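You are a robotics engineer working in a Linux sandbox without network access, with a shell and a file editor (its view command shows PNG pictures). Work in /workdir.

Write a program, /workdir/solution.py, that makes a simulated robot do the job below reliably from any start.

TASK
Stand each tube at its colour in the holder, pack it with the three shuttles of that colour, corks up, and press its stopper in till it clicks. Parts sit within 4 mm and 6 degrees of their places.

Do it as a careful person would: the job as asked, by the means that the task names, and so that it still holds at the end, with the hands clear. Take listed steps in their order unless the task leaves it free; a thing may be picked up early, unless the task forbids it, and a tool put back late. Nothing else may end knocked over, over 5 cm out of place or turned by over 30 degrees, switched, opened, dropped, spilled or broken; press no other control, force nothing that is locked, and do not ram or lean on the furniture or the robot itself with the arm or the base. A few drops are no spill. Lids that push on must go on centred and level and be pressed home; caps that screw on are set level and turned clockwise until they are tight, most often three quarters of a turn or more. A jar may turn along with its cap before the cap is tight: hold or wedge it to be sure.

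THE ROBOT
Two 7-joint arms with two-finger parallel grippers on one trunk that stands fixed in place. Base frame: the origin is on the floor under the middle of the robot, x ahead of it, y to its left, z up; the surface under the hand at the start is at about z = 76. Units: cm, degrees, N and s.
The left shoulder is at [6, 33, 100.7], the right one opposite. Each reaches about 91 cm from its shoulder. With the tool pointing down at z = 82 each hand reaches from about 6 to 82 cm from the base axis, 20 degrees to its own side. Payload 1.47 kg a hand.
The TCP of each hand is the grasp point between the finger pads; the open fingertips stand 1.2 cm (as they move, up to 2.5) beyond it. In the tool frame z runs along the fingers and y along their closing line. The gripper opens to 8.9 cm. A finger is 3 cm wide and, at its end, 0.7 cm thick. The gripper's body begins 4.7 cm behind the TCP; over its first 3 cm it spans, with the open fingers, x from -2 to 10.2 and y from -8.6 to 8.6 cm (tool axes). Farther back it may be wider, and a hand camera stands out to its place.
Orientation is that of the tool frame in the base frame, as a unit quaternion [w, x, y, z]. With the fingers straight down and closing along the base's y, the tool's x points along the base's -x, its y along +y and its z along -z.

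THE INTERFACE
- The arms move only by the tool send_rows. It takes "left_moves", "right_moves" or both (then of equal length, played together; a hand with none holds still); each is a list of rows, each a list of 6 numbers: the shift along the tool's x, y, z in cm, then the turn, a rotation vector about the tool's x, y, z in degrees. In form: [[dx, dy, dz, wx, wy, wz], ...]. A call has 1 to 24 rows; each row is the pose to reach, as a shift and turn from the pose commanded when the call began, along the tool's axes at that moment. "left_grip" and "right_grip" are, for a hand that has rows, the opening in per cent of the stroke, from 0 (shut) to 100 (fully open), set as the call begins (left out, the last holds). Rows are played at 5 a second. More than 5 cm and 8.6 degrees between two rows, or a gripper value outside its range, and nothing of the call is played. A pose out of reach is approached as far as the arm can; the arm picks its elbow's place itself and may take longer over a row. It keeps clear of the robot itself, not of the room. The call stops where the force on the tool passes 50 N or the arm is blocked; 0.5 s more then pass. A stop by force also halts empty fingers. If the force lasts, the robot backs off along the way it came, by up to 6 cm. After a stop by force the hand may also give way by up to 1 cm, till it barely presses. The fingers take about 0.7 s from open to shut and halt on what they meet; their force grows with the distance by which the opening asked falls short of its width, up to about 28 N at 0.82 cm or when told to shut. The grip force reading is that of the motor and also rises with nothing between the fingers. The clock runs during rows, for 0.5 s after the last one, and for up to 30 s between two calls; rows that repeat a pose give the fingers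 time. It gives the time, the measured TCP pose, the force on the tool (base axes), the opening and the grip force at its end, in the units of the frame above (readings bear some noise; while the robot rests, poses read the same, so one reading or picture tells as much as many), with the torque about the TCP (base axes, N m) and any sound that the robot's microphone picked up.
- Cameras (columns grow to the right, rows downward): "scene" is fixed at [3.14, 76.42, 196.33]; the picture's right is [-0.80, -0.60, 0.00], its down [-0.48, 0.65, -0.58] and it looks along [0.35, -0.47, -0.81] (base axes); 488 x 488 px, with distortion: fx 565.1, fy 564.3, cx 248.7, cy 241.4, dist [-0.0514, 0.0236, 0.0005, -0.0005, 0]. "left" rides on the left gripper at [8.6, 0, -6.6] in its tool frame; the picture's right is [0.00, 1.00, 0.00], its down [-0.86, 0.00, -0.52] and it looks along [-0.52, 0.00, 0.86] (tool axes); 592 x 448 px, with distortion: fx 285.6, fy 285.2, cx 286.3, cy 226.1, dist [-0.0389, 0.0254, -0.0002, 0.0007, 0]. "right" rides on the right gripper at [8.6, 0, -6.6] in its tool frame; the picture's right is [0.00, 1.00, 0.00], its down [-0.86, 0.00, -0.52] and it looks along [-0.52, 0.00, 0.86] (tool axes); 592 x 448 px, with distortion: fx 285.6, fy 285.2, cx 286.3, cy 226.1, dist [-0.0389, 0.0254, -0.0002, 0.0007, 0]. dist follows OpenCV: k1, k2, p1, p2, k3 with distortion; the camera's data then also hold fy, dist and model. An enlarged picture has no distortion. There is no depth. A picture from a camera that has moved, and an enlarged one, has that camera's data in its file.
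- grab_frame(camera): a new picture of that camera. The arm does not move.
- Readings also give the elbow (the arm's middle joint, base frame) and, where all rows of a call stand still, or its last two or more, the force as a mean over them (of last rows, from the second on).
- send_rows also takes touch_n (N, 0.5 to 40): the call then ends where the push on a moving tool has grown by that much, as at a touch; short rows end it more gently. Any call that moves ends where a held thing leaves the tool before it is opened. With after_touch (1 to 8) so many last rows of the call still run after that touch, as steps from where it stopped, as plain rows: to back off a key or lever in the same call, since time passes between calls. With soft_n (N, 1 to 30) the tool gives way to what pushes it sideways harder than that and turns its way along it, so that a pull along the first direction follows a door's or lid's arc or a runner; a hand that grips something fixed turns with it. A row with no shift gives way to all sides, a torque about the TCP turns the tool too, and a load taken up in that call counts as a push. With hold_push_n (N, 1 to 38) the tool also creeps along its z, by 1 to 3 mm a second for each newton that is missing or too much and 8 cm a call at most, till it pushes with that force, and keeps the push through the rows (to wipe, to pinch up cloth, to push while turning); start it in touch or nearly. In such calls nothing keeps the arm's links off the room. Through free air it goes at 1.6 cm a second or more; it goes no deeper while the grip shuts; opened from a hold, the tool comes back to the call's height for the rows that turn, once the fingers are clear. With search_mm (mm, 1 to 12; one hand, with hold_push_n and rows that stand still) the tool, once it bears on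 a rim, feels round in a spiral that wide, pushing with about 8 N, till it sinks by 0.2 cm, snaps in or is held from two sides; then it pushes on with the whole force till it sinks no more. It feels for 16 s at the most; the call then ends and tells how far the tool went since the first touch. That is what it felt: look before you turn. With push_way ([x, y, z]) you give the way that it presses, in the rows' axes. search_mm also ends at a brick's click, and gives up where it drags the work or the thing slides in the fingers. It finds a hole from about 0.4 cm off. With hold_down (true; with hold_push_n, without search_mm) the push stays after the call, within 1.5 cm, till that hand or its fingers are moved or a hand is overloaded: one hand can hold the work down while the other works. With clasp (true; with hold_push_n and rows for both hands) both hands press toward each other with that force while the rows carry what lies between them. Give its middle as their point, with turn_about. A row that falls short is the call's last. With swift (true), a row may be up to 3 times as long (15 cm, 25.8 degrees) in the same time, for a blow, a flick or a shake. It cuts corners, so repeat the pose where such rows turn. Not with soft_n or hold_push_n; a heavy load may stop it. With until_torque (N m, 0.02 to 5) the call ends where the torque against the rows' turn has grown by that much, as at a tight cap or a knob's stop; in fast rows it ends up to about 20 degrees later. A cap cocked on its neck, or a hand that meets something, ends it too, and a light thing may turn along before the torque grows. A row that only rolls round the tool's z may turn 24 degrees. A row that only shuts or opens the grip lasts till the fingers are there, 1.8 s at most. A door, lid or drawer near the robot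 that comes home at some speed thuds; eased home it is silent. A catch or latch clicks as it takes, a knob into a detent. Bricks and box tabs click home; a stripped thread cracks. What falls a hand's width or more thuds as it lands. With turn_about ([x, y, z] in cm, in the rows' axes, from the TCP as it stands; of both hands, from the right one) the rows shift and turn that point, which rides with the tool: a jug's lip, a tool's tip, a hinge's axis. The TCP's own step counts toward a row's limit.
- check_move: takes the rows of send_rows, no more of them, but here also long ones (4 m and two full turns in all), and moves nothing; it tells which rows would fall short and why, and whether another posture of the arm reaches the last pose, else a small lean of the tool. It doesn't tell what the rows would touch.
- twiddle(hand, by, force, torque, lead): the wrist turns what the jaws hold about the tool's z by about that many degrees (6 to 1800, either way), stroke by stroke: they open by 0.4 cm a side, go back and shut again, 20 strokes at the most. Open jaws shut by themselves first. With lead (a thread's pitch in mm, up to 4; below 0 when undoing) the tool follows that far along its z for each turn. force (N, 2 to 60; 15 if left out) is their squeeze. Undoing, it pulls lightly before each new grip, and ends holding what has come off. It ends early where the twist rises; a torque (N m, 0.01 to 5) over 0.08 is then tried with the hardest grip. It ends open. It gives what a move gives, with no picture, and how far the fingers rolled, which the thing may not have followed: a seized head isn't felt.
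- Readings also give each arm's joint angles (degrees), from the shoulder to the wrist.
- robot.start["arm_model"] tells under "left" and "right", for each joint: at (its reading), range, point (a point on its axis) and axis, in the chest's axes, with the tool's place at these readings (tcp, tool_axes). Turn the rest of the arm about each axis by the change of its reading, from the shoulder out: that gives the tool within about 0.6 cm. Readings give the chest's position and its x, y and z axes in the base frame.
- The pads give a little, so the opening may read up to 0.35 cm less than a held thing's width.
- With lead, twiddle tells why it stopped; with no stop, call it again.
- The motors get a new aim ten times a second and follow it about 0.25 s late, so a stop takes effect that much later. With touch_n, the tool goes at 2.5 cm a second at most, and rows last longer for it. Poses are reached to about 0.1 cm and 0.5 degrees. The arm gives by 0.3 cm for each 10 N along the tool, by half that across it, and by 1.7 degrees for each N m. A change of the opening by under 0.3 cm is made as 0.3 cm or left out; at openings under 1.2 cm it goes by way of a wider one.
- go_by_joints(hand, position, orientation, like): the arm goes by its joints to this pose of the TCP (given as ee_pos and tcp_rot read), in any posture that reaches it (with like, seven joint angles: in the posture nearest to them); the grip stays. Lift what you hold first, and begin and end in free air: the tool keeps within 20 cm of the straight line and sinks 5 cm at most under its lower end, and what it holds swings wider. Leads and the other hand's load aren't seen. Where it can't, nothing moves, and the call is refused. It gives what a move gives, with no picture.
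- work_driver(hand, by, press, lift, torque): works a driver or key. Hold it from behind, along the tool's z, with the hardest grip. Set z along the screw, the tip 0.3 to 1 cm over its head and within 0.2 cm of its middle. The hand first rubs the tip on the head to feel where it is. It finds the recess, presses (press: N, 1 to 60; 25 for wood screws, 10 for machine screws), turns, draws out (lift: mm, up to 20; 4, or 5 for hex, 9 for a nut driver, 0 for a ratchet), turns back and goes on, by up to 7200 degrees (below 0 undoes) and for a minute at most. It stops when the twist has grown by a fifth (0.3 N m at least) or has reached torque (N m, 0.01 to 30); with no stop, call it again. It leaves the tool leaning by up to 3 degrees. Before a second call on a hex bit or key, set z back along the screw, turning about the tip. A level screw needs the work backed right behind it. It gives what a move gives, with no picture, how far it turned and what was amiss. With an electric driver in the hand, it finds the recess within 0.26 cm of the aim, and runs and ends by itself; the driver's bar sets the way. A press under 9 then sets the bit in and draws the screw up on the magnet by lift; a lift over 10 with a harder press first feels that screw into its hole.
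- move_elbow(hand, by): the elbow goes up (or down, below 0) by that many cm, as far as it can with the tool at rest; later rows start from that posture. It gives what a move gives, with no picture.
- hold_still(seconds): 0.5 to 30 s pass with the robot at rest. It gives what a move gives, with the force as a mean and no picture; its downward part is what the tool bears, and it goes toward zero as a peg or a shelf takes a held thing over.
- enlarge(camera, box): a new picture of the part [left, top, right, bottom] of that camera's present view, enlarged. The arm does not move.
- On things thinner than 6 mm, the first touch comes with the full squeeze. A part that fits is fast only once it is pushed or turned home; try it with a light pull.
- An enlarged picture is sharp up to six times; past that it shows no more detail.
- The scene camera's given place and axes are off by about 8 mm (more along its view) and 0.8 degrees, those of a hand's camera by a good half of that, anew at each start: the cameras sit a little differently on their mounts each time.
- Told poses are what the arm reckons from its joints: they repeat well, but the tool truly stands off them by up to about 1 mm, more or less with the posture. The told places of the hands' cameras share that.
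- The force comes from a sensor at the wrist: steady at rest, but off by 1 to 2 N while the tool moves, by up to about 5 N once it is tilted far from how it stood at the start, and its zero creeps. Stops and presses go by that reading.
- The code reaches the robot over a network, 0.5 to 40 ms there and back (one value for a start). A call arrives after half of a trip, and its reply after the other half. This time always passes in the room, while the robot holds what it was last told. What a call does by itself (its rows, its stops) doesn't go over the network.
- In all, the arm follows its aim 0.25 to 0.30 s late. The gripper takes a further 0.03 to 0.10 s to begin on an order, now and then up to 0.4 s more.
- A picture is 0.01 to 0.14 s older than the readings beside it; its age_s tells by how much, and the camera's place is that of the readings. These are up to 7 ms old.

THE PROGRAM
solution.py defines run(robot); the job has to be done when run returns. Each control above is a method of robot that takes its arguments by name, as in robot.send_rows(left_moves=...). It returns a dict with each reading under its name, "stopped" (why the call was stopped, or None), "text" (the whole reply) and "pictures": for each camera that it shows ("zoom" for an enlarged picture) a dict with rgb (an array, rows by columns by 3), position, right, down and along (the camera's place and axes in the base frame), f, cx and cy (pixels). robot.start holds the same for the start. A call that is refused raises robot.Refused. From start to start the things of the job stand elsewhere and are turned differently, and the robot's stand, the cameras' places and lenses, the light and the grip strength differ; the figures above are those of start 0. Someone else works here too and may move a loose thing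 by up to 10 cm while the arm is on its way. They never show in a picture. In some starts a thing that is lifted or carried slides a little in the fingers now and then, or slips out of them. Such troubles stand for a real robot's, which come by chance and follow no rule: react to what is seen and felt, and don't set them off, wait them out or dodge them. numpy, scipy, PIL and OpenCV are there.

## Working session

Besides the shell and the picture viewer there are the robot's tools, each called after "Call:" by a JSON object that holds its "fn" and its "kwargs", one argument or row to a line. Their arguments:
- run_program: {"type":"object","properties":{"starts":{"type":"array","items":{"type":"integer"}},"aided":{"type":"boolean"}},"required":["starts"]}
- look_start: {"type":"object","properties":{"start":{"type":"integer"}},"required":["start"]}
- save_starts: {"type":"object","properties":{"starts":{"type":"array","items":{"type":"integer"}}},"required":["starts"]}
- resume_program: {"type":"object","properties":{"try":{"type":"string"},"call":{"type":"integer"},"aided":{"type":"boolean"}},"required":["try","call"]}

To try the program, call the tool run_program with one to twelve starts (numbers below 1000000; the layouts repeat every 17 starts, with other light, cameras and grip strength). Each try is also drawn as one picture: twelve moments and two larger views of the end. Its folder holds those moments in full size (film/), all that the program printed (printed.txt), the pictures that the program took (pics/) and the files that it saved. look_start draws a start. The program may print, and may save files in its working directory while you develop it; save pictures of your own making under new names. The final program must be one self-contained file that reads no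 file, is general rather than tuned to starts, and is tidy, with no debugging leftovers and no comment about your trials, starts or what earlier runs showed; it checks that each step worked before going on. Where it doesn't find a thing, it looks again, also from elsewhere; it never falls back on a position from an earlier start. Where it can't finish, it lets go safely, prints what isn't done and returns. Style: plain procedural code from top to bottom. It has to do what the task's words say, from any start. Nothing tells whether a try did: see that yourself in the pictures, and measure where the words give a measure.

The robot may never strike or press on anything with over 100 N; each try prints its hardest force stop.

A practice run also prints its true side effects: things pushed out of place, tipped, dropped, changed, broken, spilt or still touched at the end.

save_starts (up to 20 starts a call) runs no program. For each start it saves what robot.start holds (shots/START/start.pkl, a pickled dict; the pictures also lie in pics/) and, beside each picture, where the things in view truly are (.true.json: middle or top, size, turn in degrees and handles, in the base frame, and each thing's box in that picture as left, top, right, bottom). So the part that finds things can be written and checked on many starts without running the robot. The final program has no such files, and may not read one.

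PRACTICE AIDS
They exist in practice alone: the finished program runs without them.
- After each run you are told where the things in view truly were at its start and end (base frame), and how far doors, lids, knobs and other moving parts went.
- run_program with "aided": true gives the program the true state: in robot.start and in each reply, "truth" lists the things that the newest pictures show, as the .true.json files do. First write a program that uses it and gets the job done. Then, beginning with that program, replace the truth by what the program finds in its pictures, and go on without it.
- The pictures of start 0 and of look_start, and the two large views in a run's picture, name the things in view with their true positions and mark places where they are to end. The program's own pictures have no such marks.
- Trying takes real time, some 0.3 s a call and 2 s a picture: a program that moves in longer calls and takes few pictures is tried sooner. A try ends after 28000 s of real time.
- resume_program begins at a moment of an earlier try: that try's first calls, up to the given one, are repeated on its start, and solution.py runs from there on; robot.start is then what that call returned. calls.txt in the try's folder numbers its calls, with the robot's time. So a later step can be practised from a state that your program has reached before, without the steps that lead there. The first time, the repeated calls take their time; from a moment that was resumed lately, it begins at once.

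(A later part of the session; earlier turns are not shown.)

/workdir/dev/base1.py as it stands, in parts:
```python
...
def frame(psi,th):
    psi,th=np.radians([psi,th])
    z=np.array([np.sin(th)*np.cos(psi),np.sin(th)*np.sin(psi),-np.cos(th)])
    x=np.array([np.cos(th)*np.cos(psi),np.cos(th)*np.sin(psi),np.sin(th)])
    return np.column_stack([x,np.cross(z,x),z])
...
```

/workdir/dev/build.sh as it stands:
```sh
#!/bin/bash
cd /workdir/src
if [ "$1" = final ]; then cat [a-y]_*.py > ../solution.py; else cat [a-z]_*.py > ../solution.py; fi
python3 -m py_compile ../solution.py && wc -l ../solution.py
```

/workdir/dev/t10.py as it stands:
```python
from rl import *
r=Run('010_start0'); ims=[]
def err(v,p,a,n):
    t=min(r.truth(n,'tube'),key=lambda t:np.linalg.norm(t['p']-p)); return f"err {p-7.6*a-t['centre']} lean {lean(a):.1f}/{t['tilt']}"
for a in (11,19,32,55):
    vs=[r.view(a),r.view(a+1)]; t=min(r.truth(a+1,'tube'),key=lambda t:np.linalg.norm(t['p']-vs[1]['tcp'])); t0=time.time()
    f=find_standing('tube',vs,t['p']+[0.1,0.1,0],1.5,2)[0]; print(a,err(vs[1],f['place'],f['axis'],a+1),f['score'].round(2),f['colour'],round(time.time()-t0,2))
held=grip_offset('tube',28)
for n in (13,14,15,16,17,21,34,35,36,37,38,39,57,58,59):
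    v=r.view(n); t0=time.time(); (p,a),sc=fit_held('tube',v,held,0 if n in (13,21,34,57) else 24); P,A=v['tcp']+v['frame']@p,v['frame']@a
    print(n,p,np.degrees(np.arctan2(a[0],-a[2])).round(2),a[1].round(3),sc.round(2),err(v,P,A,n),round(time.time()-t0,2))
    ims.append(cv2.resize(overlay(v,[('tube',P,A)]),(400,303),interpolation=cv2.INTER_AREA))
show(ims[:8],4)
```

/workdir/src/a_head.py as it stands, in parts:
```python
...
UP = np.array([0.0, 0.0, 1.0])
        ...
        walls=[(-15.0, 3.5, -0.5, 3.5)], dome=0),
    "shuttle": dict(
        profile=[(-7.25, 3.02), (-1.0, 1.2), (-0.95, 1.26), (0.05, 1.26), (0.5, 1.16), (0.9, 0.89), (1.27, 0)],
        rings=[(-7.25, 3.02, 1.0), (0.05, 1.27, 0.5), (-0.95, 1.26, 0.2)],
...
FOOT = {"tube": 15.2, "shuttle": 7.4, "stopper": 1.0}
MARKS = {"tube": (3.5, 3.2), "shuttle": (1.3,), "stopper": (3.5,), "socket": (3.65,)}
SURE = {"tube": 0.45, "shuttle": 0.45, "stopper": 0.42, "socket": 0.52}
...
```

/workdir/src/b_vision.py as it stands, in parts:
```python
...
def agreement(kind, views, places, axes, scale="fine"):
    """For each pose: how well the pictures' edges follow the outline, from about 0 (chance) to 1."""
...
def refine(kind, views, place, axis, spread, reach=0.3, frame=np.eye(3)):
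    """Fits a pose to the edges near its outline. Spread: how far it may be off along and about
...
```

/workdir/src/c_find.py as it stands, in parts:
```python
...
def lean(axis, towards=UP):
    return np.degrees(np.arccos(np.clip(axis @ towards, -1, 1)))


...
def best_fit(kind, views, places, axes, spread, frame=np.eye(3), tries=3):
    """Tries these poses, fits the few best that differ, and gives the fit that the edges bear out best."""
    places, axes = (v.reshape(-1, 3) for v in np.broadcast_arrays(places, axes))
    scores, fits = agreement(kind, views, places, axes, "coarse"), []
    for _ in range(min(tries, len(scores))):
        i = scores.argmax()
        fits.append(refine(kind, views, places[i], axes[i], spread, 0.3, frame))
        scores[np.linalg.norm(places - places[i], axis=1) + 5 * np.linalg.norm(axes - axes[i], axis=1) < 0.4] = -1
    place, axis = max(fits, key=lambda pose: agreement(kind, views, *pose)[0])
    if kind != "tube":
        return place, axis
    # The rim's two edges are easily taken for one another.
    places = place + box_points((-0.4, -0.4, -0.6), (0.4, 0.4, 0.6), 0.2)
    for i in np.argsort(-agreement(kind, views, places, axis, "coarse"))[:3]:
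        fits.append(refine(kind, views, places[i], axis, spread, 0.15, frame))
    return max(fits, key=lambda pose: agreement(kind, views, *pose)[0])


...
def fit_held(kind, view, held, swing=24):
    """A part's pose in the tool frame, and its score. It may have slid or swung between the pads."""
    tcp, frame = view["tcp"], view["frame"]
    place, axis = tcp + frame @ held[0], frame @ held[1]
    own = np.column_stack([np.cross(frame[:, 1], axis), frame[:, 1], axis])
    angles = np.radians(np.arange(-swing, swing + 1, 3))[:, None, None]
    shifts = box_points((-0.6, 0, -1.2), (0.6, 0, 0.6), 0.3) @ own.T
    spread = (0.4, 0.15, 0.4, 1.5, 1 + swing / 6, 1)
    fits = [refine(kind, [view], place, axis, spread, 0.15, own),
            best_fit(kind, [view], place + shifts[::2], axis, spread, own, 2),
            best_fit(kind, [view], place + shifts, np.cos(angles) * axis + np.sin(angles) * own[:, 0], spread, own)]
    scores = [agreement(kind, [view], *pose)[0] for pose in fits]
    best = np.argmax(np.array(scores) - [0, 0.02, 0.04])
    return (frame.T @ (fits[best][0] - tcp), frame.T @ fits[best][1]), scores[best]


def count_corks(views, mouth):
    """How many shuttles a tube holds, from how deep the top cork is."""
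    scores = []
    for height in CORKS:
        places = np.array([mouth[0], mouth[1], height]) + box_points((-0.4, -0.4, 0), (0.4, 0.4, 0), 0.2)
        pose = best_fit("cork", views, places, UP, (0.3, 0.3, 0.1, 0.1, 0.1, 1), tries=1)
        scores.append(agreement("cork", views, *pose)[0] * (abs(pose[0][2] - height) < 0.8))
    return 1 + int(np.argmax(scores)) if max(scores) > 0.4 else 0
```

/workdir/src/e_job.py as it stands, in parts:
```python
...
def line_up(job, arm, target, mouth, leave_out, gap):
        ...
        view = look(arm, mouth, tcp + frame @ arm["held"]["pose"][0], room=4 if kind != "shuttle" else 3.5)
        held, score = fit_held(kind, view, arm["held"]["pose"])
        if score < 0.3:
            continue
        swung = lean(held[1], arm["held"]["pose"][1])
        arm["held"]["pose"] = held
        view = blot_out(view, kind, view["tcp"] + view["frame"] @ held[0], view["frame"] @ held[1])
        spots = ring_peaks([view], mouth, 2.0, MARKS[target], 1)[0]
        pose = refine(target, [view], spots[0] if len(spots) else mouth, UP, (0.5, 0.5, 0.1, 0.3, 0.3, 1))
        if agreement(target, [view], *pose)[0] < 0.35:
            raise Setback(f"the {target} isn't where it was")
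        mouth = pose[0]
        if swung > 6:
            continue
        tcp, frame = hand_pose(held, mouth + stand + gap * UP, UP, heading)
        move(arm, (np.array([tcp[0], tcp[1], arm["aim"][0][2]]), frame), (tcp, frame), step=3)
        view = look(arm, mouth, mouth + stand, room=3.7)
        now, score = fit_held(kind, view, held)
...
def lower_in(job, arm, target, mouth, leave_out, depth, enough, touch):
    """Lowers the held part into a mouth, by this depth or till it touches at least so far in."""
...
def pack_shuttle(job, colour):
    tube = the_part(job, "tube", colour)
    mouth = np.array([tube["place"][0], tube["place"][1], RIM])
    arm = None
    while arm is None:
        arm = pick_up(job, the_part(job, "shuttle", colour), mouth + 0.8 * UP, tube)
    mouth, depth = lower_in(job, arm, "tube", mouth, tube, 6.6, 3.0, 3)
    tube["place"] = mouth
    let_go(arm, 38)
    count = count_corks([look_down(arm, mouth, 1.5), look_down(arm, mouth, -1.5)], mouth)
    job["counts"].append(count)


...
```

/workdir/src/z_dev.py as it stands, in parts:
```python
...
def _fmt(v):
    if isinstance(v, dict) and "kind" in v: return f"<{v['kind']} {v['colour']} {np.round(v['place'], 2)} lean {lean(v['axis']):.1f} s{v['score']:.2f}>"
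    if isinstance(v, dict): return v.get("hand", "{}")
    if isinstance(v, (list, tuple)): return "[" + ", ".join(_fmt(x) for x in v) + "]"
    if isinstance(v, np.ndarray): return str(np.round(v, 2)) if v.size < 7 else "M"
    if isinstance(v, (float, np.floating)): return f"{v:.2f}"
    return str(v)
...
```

```bash
cd /workdir/src; python3 - <<'E'
s=open('a_head.py').read()
s=s.replace('''    "shuttle": dict(
        profile''','''    "rim": dict(profile=[(-1, 0), (0, 0)], rings=[(0, 3.5, 1.0), (0, 3.2, 1.0)], walls=[], dome=0),
    "shuttle": dict(
        profile''')
open('a_head.py','w').write(s)
s=open('c_find.py').read()
s=s.replace('''    if kind != "tube":
        return place, axis''','''    if kind not in ("tube", "rim"):
        return place, axis''')
a=s.index('    fits = [refine(kind, [view], place, axis, spread, 0.15, own),'); b=s.index('def count_corks')
s=s[:a]+'''    top = "rim" if kind == "tube" else kind
    fits = [refine(top, [view], place, axis, spread, 0.15, own),
            best_fit(top, [view], place + shifts[::2], axis, spread, own, 2),
            best_fit(top, [view], place + shifts, np.cos(angles) * axis + np.sin(angles) * own[:, 0], spread, own)]
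    scores = [agreement(top, [view], *pose)[0] for pose in fits]
    best = np.argmax(np.array(scores) - [0, 0.02, 0.04])
    pose = fits[best]
    if kind == "tube":
        # The rim tells a large swing; the edge of the foot tells a small one.
        pose = refine(kind, [view], pose[0], axis if lean(pose[1], axis) < 2.6 else pose[1], spread, 0.25, own)
    return (frame.T @ (pose[0] - tcp), frame.T @ pose[1]), scores[best]


'''+s[b:]
open('c_find.py','w').write(s)
s=open('e_job.py').read()
s=s.replace('''        pose = refine(target, [view], spots[0] if len(spots) else mouth, UP, (0.5, 0.5, 0.1, 0.3, 0.3, 1))
''','''        pose = best_fit(target, [view], spots if len(spots) else mouth, UP, (0.5, 0.5, 0.1, 0.3, 0.3, 1))
''')
s=s.replace('lower_in(job, arm, "tube"','lower_in(job, arm, "rim"')
open('e_job.py','w').write(s)
s=open('a_head.py').read()
s=s.replace('MARKS = {"tube": (3.5, 3.2), ','MARKS = {"tube": (3.5, 3.2), "rim": (3.5, 3.2), ')
open('a_head.py','w').write(s)
s=open('z_dev.py').read()
s=s.replace('''    if isinstance(v, (list, tuple)):''','''    if isinstance(v, tuple) and len(v) == 2 and all(getattr(x, "shape", 0) == (3,) for x in v): return f"{np.round(v[0], 2)} p{np.degrees(np.arctan2(v[1][0], -v[1][2])):.1f} r{np.degrees(v[1][1]):.1f}"
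    if isinstance(v, (list, tuple)):''')
open('z_dev.py','w').write(s)
E
cd ../dev; python3 t10.py | tail -15 | cut -c1-90; ./build.sh
```

```text
13 [ 0.16  0.17 -0.76] 27.7 0.003 0.79 err [0.01 0.08 0.  ] lean 0.0/0 0.16
14 [ 0.11  0.12 -0.7 ] 27.61 0.0 0.82 err [-0.09  0.19 -0.08] lean 0.0/0 0.16
15 [ 0.09  0.12 -0.69] 28.05 0.004 0.78 err [-0.    0.16 -0.06] lean 4.5/5 0.17
16 [ 0.2   0.12 -0.96] 27.72 -0.002 0.79 err [-0.04  0.15 -0.06] lean 4.9/5 0.17
17 [ 0.2   0.12 -0.95] 27.71 -0.001 0.76 err [-0.07  0.14 -0.02] lean 0.0/0 0.18
21 [ 0.31  0.24 -0.68] 28.0 -0.003 0.71 err [-0.01  0.12 -0.02] lean 0.0/0 0.16
34 [ 0.28  0.21 -0.76] 27.89 0.001 0.68 err [-0.04  0.1  -0.01] lean 0.0/0 0.14
35 [ 0.26  0.11 -0.7 ] 27.87 -0.002 0.72 err [-0.07  0.22 -0.07] lean 0.0/0 0.16
36 [ 0.26  0.11 -0.69] 28.05 -0.003 0.78 err [-0.01  0.13 -0.11] lean 10.2/10 0.18
37 [ 0.26  0.12 -0.69] 28.0 -0.0 0.74 err [-0.03  0.15 -0.14] lean 3.1/3 0.18
38 [ 0.25  0.11 -0.69] 28.02 -0.004 0.74 err [-0.06  0.14 -0.12] lean 3.1/3 0.19
39 [ 0.27  0.12 -0.7 ] 28.1 -0.001 0.73 err [ 0.    0.11 -0.02] lean 3.1/3 0.19
57 [ 0.49  0.13 -0.67] 27.87 0.001 0.71 err [-0.    0.15 -0.04] lean 0.0/0 0.11
58 [ 0.43  0.13 -0.61] 27.78 0.003 0.73 err [ 0.01  0.18 -0.08] lean 0.0/0 0.15
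59 [ 0.44  0.13 -0.6 ] 28.02 -0.002 0.83 err [-0.01  0.15 -0.13] lean 23.0/23 0.18
979 ../solution.py
```

Call:
{"fn": "run_program", "kwargs": {
  "starts": [0,3,9],
  "aided": true
}}

```text
start 0: the program ran to its end; ended at 386 s after 256 calls; force stops 0; side effects: none; picture: runs/011_start0/film.png
truly, at the start (base frame, cm): tube holder middle [54.4, 13.9, 77.8], turned 166.0 degrees; short green tube middle [58.8, 31.8, 84.4], turned -88.0 degrees; green-band shuttle middle [51.8, -11.7, 81.1], turned 86.0 degrees; green-band shuttle middle [58.6, -27.8, 81.1], turned 86.0 degrees; green-band shuttle middle [66.9, -20.5, 81.1], turned 86.0 degrees; short blue tube middle [58.1, 54.5, 84.4], turned 178.0 degrees; blue-band shuttle middle [51.3, -19.5, 81.1], turned 86.0 degrees; blue-band shuttle middle [59.6, -12.2, 81.1], turned 86.0 degrees; blue-band shuttle middle [66.6, -30.1, 81.1], turned 99.0 degrees; short red tube middle [58.5, 41.3, 84.4], turned -88.0 degrees; red-band shuttle middle [46.0, -30.1, 80.8], turned 112.0 degrees; red-band shuttle middle [59.1, -20.0, 81.1], turned 86.0 degrees; red-band shuttle middle [67.4, -12.7, 81.1], turned 86.0 degrees; white tube stopper middle [46.1, 55.5, 77.9], turned 176.0 degrees; white tube stopper middle [49.8, 41.0, 78.0], turned 92.0 degrees; white tube stopper middle [47.0, 28.3, 78.0], turned -107.0 degrees
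truly, at the end (base frame, cm): tube holder middle [54.4, 13.9, 77.8], turned 166.0 degrees; short green tube middle [63.7, 11.6, 84.8], turned -107.0 degrees; green-band shuttle middle [63.6, 11.6, 81.9], turned 101.0 degrees; green-band shuttle middle [58.6, -27.8, 81.1], turned 86.0 degrees; green-band shuttle middle [67.8, -20.5, 81.1], turned 89.0 degrees; short blue tube middle [54.4, 13.8, 84.8], turned 134.0 degrees; blue-band shuttle middle [54.5, 13.8, 81.9], turned 127.0 degrees; blue-band shuttle middle [59.6, -12.2, 81.1], turned 86.0 degrees; blue-band shuttle middle [66.6, -30.1, 81.1], turned 99.0 degrees; short red tube middle [45.2, 16.1, 84.8], turned -171.0 degrees; red-band shuttle middle [45.3, 16.0, 81.9], turned 107.0 degrees; red-band shuttle middle [59.7, -20.8, 78.7], turned 96.0 degrees; red-band shuttle middle [67.4, -12.7, 81.1], turned 86.0 degrees; white tube stopper middle [46.1, 55.5, 77.9], turned 176.0 degrees; white tube stopper middle [49.8, 41.0, 78.0], turned 92.0 degrees; white tube stopper middle [47.0, 28.3, 78.0], turned -107.0 degrees
not done: pack_shuttle red the shuttle isn't where it was
["the part kept catching on the rim's edge", "the rim isn't where it was", "the shuttle isn't where it was"]

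start 3: the program ran to its end; ended at 303 s after 184 calls; force stops 0; side effects: none; picture: runs/011_start3/film.png
truly, at the start (base frame, cm): tube holder middle [65.2, 3.8, 77.8], turned 175.0 degrees; short green tube middle [69.2, 21.3, 84.4], turned -90.0 degrees; green-band shuttle middle [60.1, -23.3, 81.1], turned 92.0 degrees; green-band shuttle middle [68.5, -38.5, 81.1], turned 92.0 degrees; green-band shuttle middle [76.0, -30.5, 81.1], turned 92.0 degrees; short blue tube middle [69.0, 40.3, 84.4], turned -90.0 degrees; blue-band shuttle middle [60.4, -31.0, 81.1], turned 92.0 degrees; blue-band shuttle middle [67.9, -23.0, 81.1], turned 92.0 degrees; blue-band shuttle middle [76.3, -38.3, 81.1], turned 92.0 degrees; short red tube middle [69.1, 30.8, 84.4], turned -90.0 degrees; red-band shuttle middle [55.6, -40.6, 80.9], turned 61.0 degrees; red-band shuttle middle [68.2, -30.8, 81.1], turned 92.0 degrees; red-band shuttle middle [75.7, -22.7, 81.1], turned 92.0 degrees; white tube stopper middle [56.0, 41.9, 78.0], turned -4.0 degrees; white tube stopper middle [60.4, 30.7, 78.0], turned 90.0 degrees; white tube stopper middle [58.8, 21.2, 78.0], turned 16.0 degrees
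truly, at the end (base frame, cm): tube holder middle [65.2, 3.8, 77.8], turned 175.0 degrees; short green tube middle [74.7, 3.0, 84.8], turned -102.0 degrees; green-band shuttle middle [60.2, -23.7, 81.1], turned 91.0 degrees; green-band shuttle middle [68.5, -38.5, 81.1], turned 92.0 degrees; green-band shuttle middle [76.0, -30.5, 81.1], turned 92.0 degrees; short blue tube middle [65.2, 3.8, 84.8], turned -123.0 degrees; blue-band shuttle middle [60.4, -31.0, 81.1], turned 92.0 degrees; blue-band shuttle middle [67.9, -23.0, 81.1], turned 92.0 degrees; blue-band shuttle middle [76.3, -38.3, 81.1], turned 92.0 degrees; short red tube middle [55.8, 4.7, 84.8], turned -66.0 degrees; red-band shuttle middle [55.9, 4.7, 81.9], turned 116.0 degrees; red-band shuttle middle [68.2, -30.8, 81.1], turned 92.0 degrees; red-band shuttle middle [75.7, -22.7, 81.1], turned 92.0 degrees; white tube stopper middle [56.0, 41.9, 78.0], turned -4.0 degrees; white tube stopper middle [60.4, 30.7, 78.0], turned 90.0 degrees; white tube stopper middle [58.8, 21.2, 78.0], turned 16.0 degrees
not done: pack_shuttle green no room for the hand at the rim
['no room for the hand at the rim', 'no room for the hand at the rim', 'no room for the hand at the rim']

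start 9: the program ran to its end; ended at 501 s after 302 calls; force stops 0; side effects: none; picture: runs/011_start9/film.png
truly, at the start (base frame, cm): tube holder middle [63.3, 15.2, 77.8], turned -151.0 degrees; short green tube middle [68.5, 36.6, 84.4], turned -91.0 degrees; green-band shuttle middle [60.4, -5.0, 81.1], turned 7.0 degrees; green-band shuttle middle [68.0, -22.3, 81.1], turned 90.0 degrees; green-band shuttle middle [75.8, -14.5, 81.1], turned 90.0 degrees; short blue tube middle [68.8, 55.5, 84.4], turned -91.0 degrees; blue-band shuttle middle [58.5, -15.9, 81.1], turned -32.0 degrees; blue-band shuttle middle [68.0, -6.7, 81.1], turned 90.0 degrees; blue-band shuttle middle [78.5, -27.0, 80.8], turned 100.0 degrees; short red tube middle [68.7, 46.1, 84.4], turned -91.0 degrees; red-band shuttle middle [56.5, -26.1, 80.8], turned 32.0 degrees; red-band shuttle middle [68.0, -14.5, 81.1], turned 90.0 degrees; red-band shuttle middle [79.2, -1.8, 80.8], turned 91.0 degrees; white tube stopper middle [60.1, 55.7, 78.0], turned 89.0 degrees; white tube stopper middle [60.0, 46.2, 78.0], turned 89.0 degrees; white tube stopper middle [59.8, 36.7, 78.0], turned 89.0 degrees
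truly, at the end (base frame, cm): tube holder middle [63.3, 15.2, 77.8], turned -151.0 degrees; short green tube middle [71.7, 19.7, 84.8], turned -107.0 degrees; green-band shuttle middle [60.4, -5.0, 81.1], turned 7.0 degrees; green-band shuttle middle [68.0, -22.3, 81.1], turned 90.0 degrees; green-band shuttle middle [75.8, -14.5, 81.1], turned 90.0 degrees; short blue tube middle [63.3, 15.0, 84.8], turned -123.0 degrees; blue-band shuttle middle [58.5, -15.9, 81.1], turned -32.0 degrees; blue-band shuttle middle [68.0, -6.7, 81.1], turned 90.0 degrees; blue-band shuttle middle [78.5, -27.0, 80.8], turned 100.0 degrees; short red tube middle [55.0, 10.5, 84.8], turned -165.0 degrees; red-band shuttle middle [55.0, 10.4, 81.9], turned 64.0 degrees; red-band shuttle middle [68.0, -14.5, 81.1], turned 90.0 degrees; red-band shuttle middle [79.2, -1.8, 80.8], turned 91.0 degrees; white tube stopper middle [60.1, 55.7, 78.0], turned 89.0 degrees; white tube stopper middle [60.0, 46.2, 78.0], turned 89.0 degrees; white tube stopper middle [59.8, 36.7, 78.0], turned 89.0 degrees
not done: pack_shuttle green the shuttle isn't between the fingers
["the red tube doesn't stand in its socket", "the part kept catching on the socket's e", "the shuttle isn't where it was", "the shuttle isn't between the fingers", "the shuttle isn't between the fingers", "the shuttle isn't between the fingers"]
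```

```bash
cd /workdir; cat > dev/o.sh <<'E'
#!/bin/bash
# o.sh run from to : compact out.txt between picture numbers
grep -v "^      <" /workdir/runs/$1/out.txt | grep -v -e calibrate -e ">> clear" -e ">> survey" | awk -v a=${2:-0} -v b=${3:-9999} '{p=$3; gsub(/[p\]]/,"",p); if (p+0>=a && p+0<=b) print}' | sed -E 's/^\[([0-9]+) t[0-9]+ p([0-9]+)\]/\1:\2/; s/ +/ /g; s/array//g' | cut -c1-150
E
chmod +x dev/o.sh; dev/o.sh 011_start0 28 | head -75; echo; dev/o.sh 011_start3 28 46;  echo; dev/o.sh 011_start9 | grep -B3 SETB | head -32
```

```text
81:28 >> pack_shuttle red
81:28 >> pick_up <shuttle red [ 45.67 -30.45 83.63] lean 10.2 s0.70> [45.23 16.19 93.2 ] <tube red [45.23 16.19 92.41] lean 0.0 s0.74>
81:28 plan_grip -> [right, [-0.73 0. 1.87] p33.0 r0.0, 53.67]
89:31 fit_held shuttle -> [[-1.03 0.01 2.2 ] p33.4 r-0.9, 0.32]
93:32 fit_held shuttle -> [[-0.7 0.09 1.68] p33.1 r-0.2, 0.64]
95:33 fit_held shuttle -> [[-0.67 0.1 1.65] p33.2 r-0.3, 0.73]
96:33 line_up rim -> [45.34 16.05 92.38]
97:33 lower_in rim -> [[45.34 16.05 92.38], 6.60]
102:35 count_corks -> 0
102:35 >> pack_shuttle green
102:35 >> pick_up <shuttle green [ 51.89 -11.78 84.11] lean 0.2 s0.67> [63.68 11.72 93.2 ] <tube green [63.68 11.72 92.39] lean 0.0 s0.72>
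102:35 plan_grip -> [right, [-0.73 0. 1.87] p33.0 r0.0, 24.82]
109:38 fit_held shuttle -> [[-0.65 0.21 1.79] p33.3 r-0.1, 0.55]
113:39 fit_held shuttle -> [[-0.69 0.1 1.86] p33.2 r0.3, 0.65]
115:40 fit_held shuttle -> [[-0.69 0.11 1.84] p33.2 r0.6, 0.66]
116:40 line_up rim -> [63.84 11.61 92.06]
117:40 lower_in rim -> [[63.84 11.61 92.06], 6.60]
122:42 count_corks -> 1
122:42 >> pack_shuttle blue
122:42 >> pick_up <shuttle blue [ 51.4 -19.6 84.04] lean 0.6 s0.59> [54.42 14. 93.2 ] <tube blue [54.42 14. 92.43] lean 0.0 s0.77>
122:42 plan_grip -> [right, [-0.73 0. 1.87] p33.0 r0.0, 16.45]
129:45 fit_held shuttle -> [[-0.72 0.04 2.01] p33.2 r-0.9, 0.47]
133:46 fit_held shuttle -> [[-0.66 0.09 1.91] p33.1 r0.4, 0.58]
135:47 fit_held shuttle -> [[-0.66 0.11 1.9 ] p33.1 r0.6, 0.65]
136:47 line_up rim -> [54.52 13.83 92.39]
137:47 lower_in rim -> [[54.52 13.83 92.39], 6.60]
138:47 ['heard: thud']
142:49 count_corks -> 1
142:49 >> pack_shuttle red
142:49 >> pick_up <shuttle red [ 59.19 -20.06 84.14] lean 0.3 s0.62> [45.34 16.05 93.2 ] <tube red [45.34 16.05 92.38] lean 0.0 s0.74>
142:49 plan_grip -> [right, [-0.73 0. 1.87] p33.0 r0.0, 13.68]
149:52 fit_held shuttle -> [[-0.71 0.2 1.91] p33.0 r0.4, 0.45]
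153:53 fit_held shuttle -> [[-0.71 0.02 1.92] p57.2 r0.1, 0.67]
155:54 fit_held shuttle -> [[-0.72 0.02 1.92] p57.1 r0.1, 0.58]
157:55 fit_held shuttle -> [[-0.67 0.03 1.87] p57.0 r-0.7, 0.68]
158:55 line_up rim -> [45.34 16.03 92.4 ]
162:56 fit_held shuttle -> [[-0.75 0.02 1.93] p57.2 r0.3, 0.56]
164:57 fit_held shuttle -> [[-0.69 0.02 1.87] p57.3 r0.7, 0.69]
165:57 line_up rim -> [45.34 16.06 92.4 ]
169:58 fit_held shuttle -> [[-0.7 0.02 1.88] p42.2 r0.2, 0.62]
171:59 fit_held shuttle -> [[-0.74 0.03 1.92] p42.4 r0.2, 0.60]
173:60 fit_held shuttle -> [[-0.71 0.03 1.88] p42.4 r-0.2, 0.69]
174:60 line_up rim -> [45.35 16.1 92.39]
178:61 fit_held shuttle -> [[-0.79 0.02 1.96] p57.3 r0.5, 0.66]
180:62 fit_held shuttle -> [[-0.76 0.02 1.94] p57.4 r0.6, 0.57]
182:63 fit_held shuttle -> [[-0.72 0.02 1.89] p57.4 r1.6, 0.71]
183:63 line_up rim -> [45.46 15.74 92.41]
185:63 SETBACK the part kept catching on the rim's edge
211:73 world 17.2s {'green': ([63.74, 11.78, 79.6 ]), 'blue': ([54.49, 13.98, 79.59]), 'red': ([45.24, 16.22, 79.59])} 
211:73 >> pack_shuttle red
211:73 >> pick_up <shuttle red [ 59.63 -20.06 84.71] lean 16.6 s0.48> [45.24 16.22 93.2 ] <tube red [45.24 16.22 92.1 ] lean 0.2 s0.74>
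211:73 plan_grip -> [right, [-0.73 0. 1.87] p33.0 r0.0, 1.56]
218:76 fit_held shuttle -> [[-0.76 0.13 1.82] p32.6 r0.7, 0.39]
222:77 fit_held shuttle -> [[-1.08 0.03 2.07] p57.7 r-0.3, 0.67]
224:78 fit_held shuttle -> [[-1.05 0.03 2.05] p57.7 r-0.4, 0.58]
224:78 SETBACK the rim isn't where it was
250:88 world 17.2s {'green': ([63.74, 11.78, 79.6 ]), 'blue': ([54.49, 13.98, 79.59]), 'red': ([45.24, 16.22, 79.59])} 
250:88 >> pack_shuttle red
250:88 >> pick_up <shuttle red [ 67.46 -12.72 84.11] lean 0.3 s0.57> [45.21 15.66 93.2 ] <tube red [45.21 15.66 91.66] lean 0.2 s0.69>
250:88 plan_grip -> [right, [-0.73 0. 1.87] p33.0 r0.0, 18.26]
254:90 SETBACK the shuttle isn't where it was

80:28 >> pack_shuttle red
80:28 >> pick_up <shuttle red [ 54.98 -40.91 83.8 ] lean 12.2 s0.63> [55.75 4.62 93.2 ] <tube red [55.75 4.62 92.4 ] lean 0.0 s0.74>
80:28 plan_grip -> [right, [-0.73 0. 1.87] p33.0 r0.0, -9.18]
88:31 fit_held shuttle -> [[-0.5 -0.02 1.88] p33.2 r-0.2, 0.63]
92:32 fit_held shuttle -> [[-0.28 0.06 1.79] p34.7 r0.1, 0.59]
94:33 fit_held shuttle -> [[-0.4 0.11 1.85] p34.3 r0.3, 0.62]
95:33 line_up rim -> [55.85 4.52 92.4 ]
96:33 lower_in rim -> [[55.85 4.52 92.4 ], 6.60]
97:33 ['heard: thud']
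101:35 count_corks -> 1
101:35 >> pack_shuttle green
101:35 >> pick_up <shuttle green [ 60.12 -23.45 84.23] lean 0.3 s0.64> [74.76 2.99 93.2 ] <tube green [74.76 2.99 92.44] lean 0.1 s0.78>
101:35 plan_grip -> [right, [-0.73 0. 1.87] p33.0 r0.0, 10.01]
108:38 fit_held shuttle -> [[-0.63 0.01 2.05] p33.0 r0.3, 0.61]
110:38 SETBACK no room for the hand at the rim

39:15 fit_held tube -> [[ 0.36 -0.07 -0.56] p28.1 r0.6, 0.80]
40:15 line_up socket -> [55.11 10.3 79.6 ]
41:15 lower_in socket -> [[55.11 10.3 79.6 ], 2.42]
44:16 SETBACK the red tube doesn't stand in its socket
--
118:42 fit_held tube -> [[ 0.22 -0.1 -0.39] p31.1 r0.1, 0.77]
120:43 fit_held tube -> [[ 0.22 -0.1 -0.39] p31.1 r0.2, 0.78]
121:43 line_up socket -> [63.4 14.97 79.59]
123:43 SETBACK the part kept catching on the socket's edge
--
168:59 >> pack_shuttle red
168:59 >> pick_up <shuttle red [36.22 40.95 83.53] lean 13.6 s0.48> [54.81 10.46 93.2 ] <tube red [54.81 10.46 92.27] lean 0.2 s0.77>
168:59 plan_grip -> [left, [-0.73 0. 1.87] p33.0 r0.0, 64.74]
172:61 SETBACK the shuttle isn't where it was
--
227:82 >> pick_up <shuttle green [60.49 -5.15 84.19] lean 1.2 s0.65> [71.7 19.7 93.2] <tube green [71.7 19.7 92.4] lean 0.4 s0.72>
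227:82 plan_grip -> [left, [-0.73 0. 1.87] p33.0 r0.0, -34.99]
235:85 fit_held shuttle -> [[-1.17 -0.21 2.67] p33.0 r0.4, 0.42]
235:85 SETBACK the shuttle isn't between the fingers
--
260:95 >> pick_up <shuttle green [60.3 -5.04 84.16] lean 0.2 s0.61> [71.71 19.7 93.2 ] <tube green [71.71 19.7 92.39] lean 0.3 s0.69>
260:95 plan_grip -> [left, [-0.73 0. 1.87] p33.0 r0.0, -35.01]
267:98 fit_held shuttle -> [[-1.25 -0.25 2.49] p32.2 r0.1, 0.55]
267:98 SETBACK the shuttle isn't between the fingers
--
292:108 >> pick_up <shuttle green [60.35 -5.07 84.31] lean 0.8 s0.64> [71.67 19.68 93.2 ] <tube green [71.67 19.68 92.39] lean 0.5 s0.75>
292:108 plan_grip -> [left, [-0.73 0. 1.87] p33.0 r0.0, -35.01]
299:111 fit_held shuttle -> [[-1.18 -0.24 2.47] p32.2 r-0.0, 0.55]
299:111 SETBACK the shuttle isn't between the fingers
```

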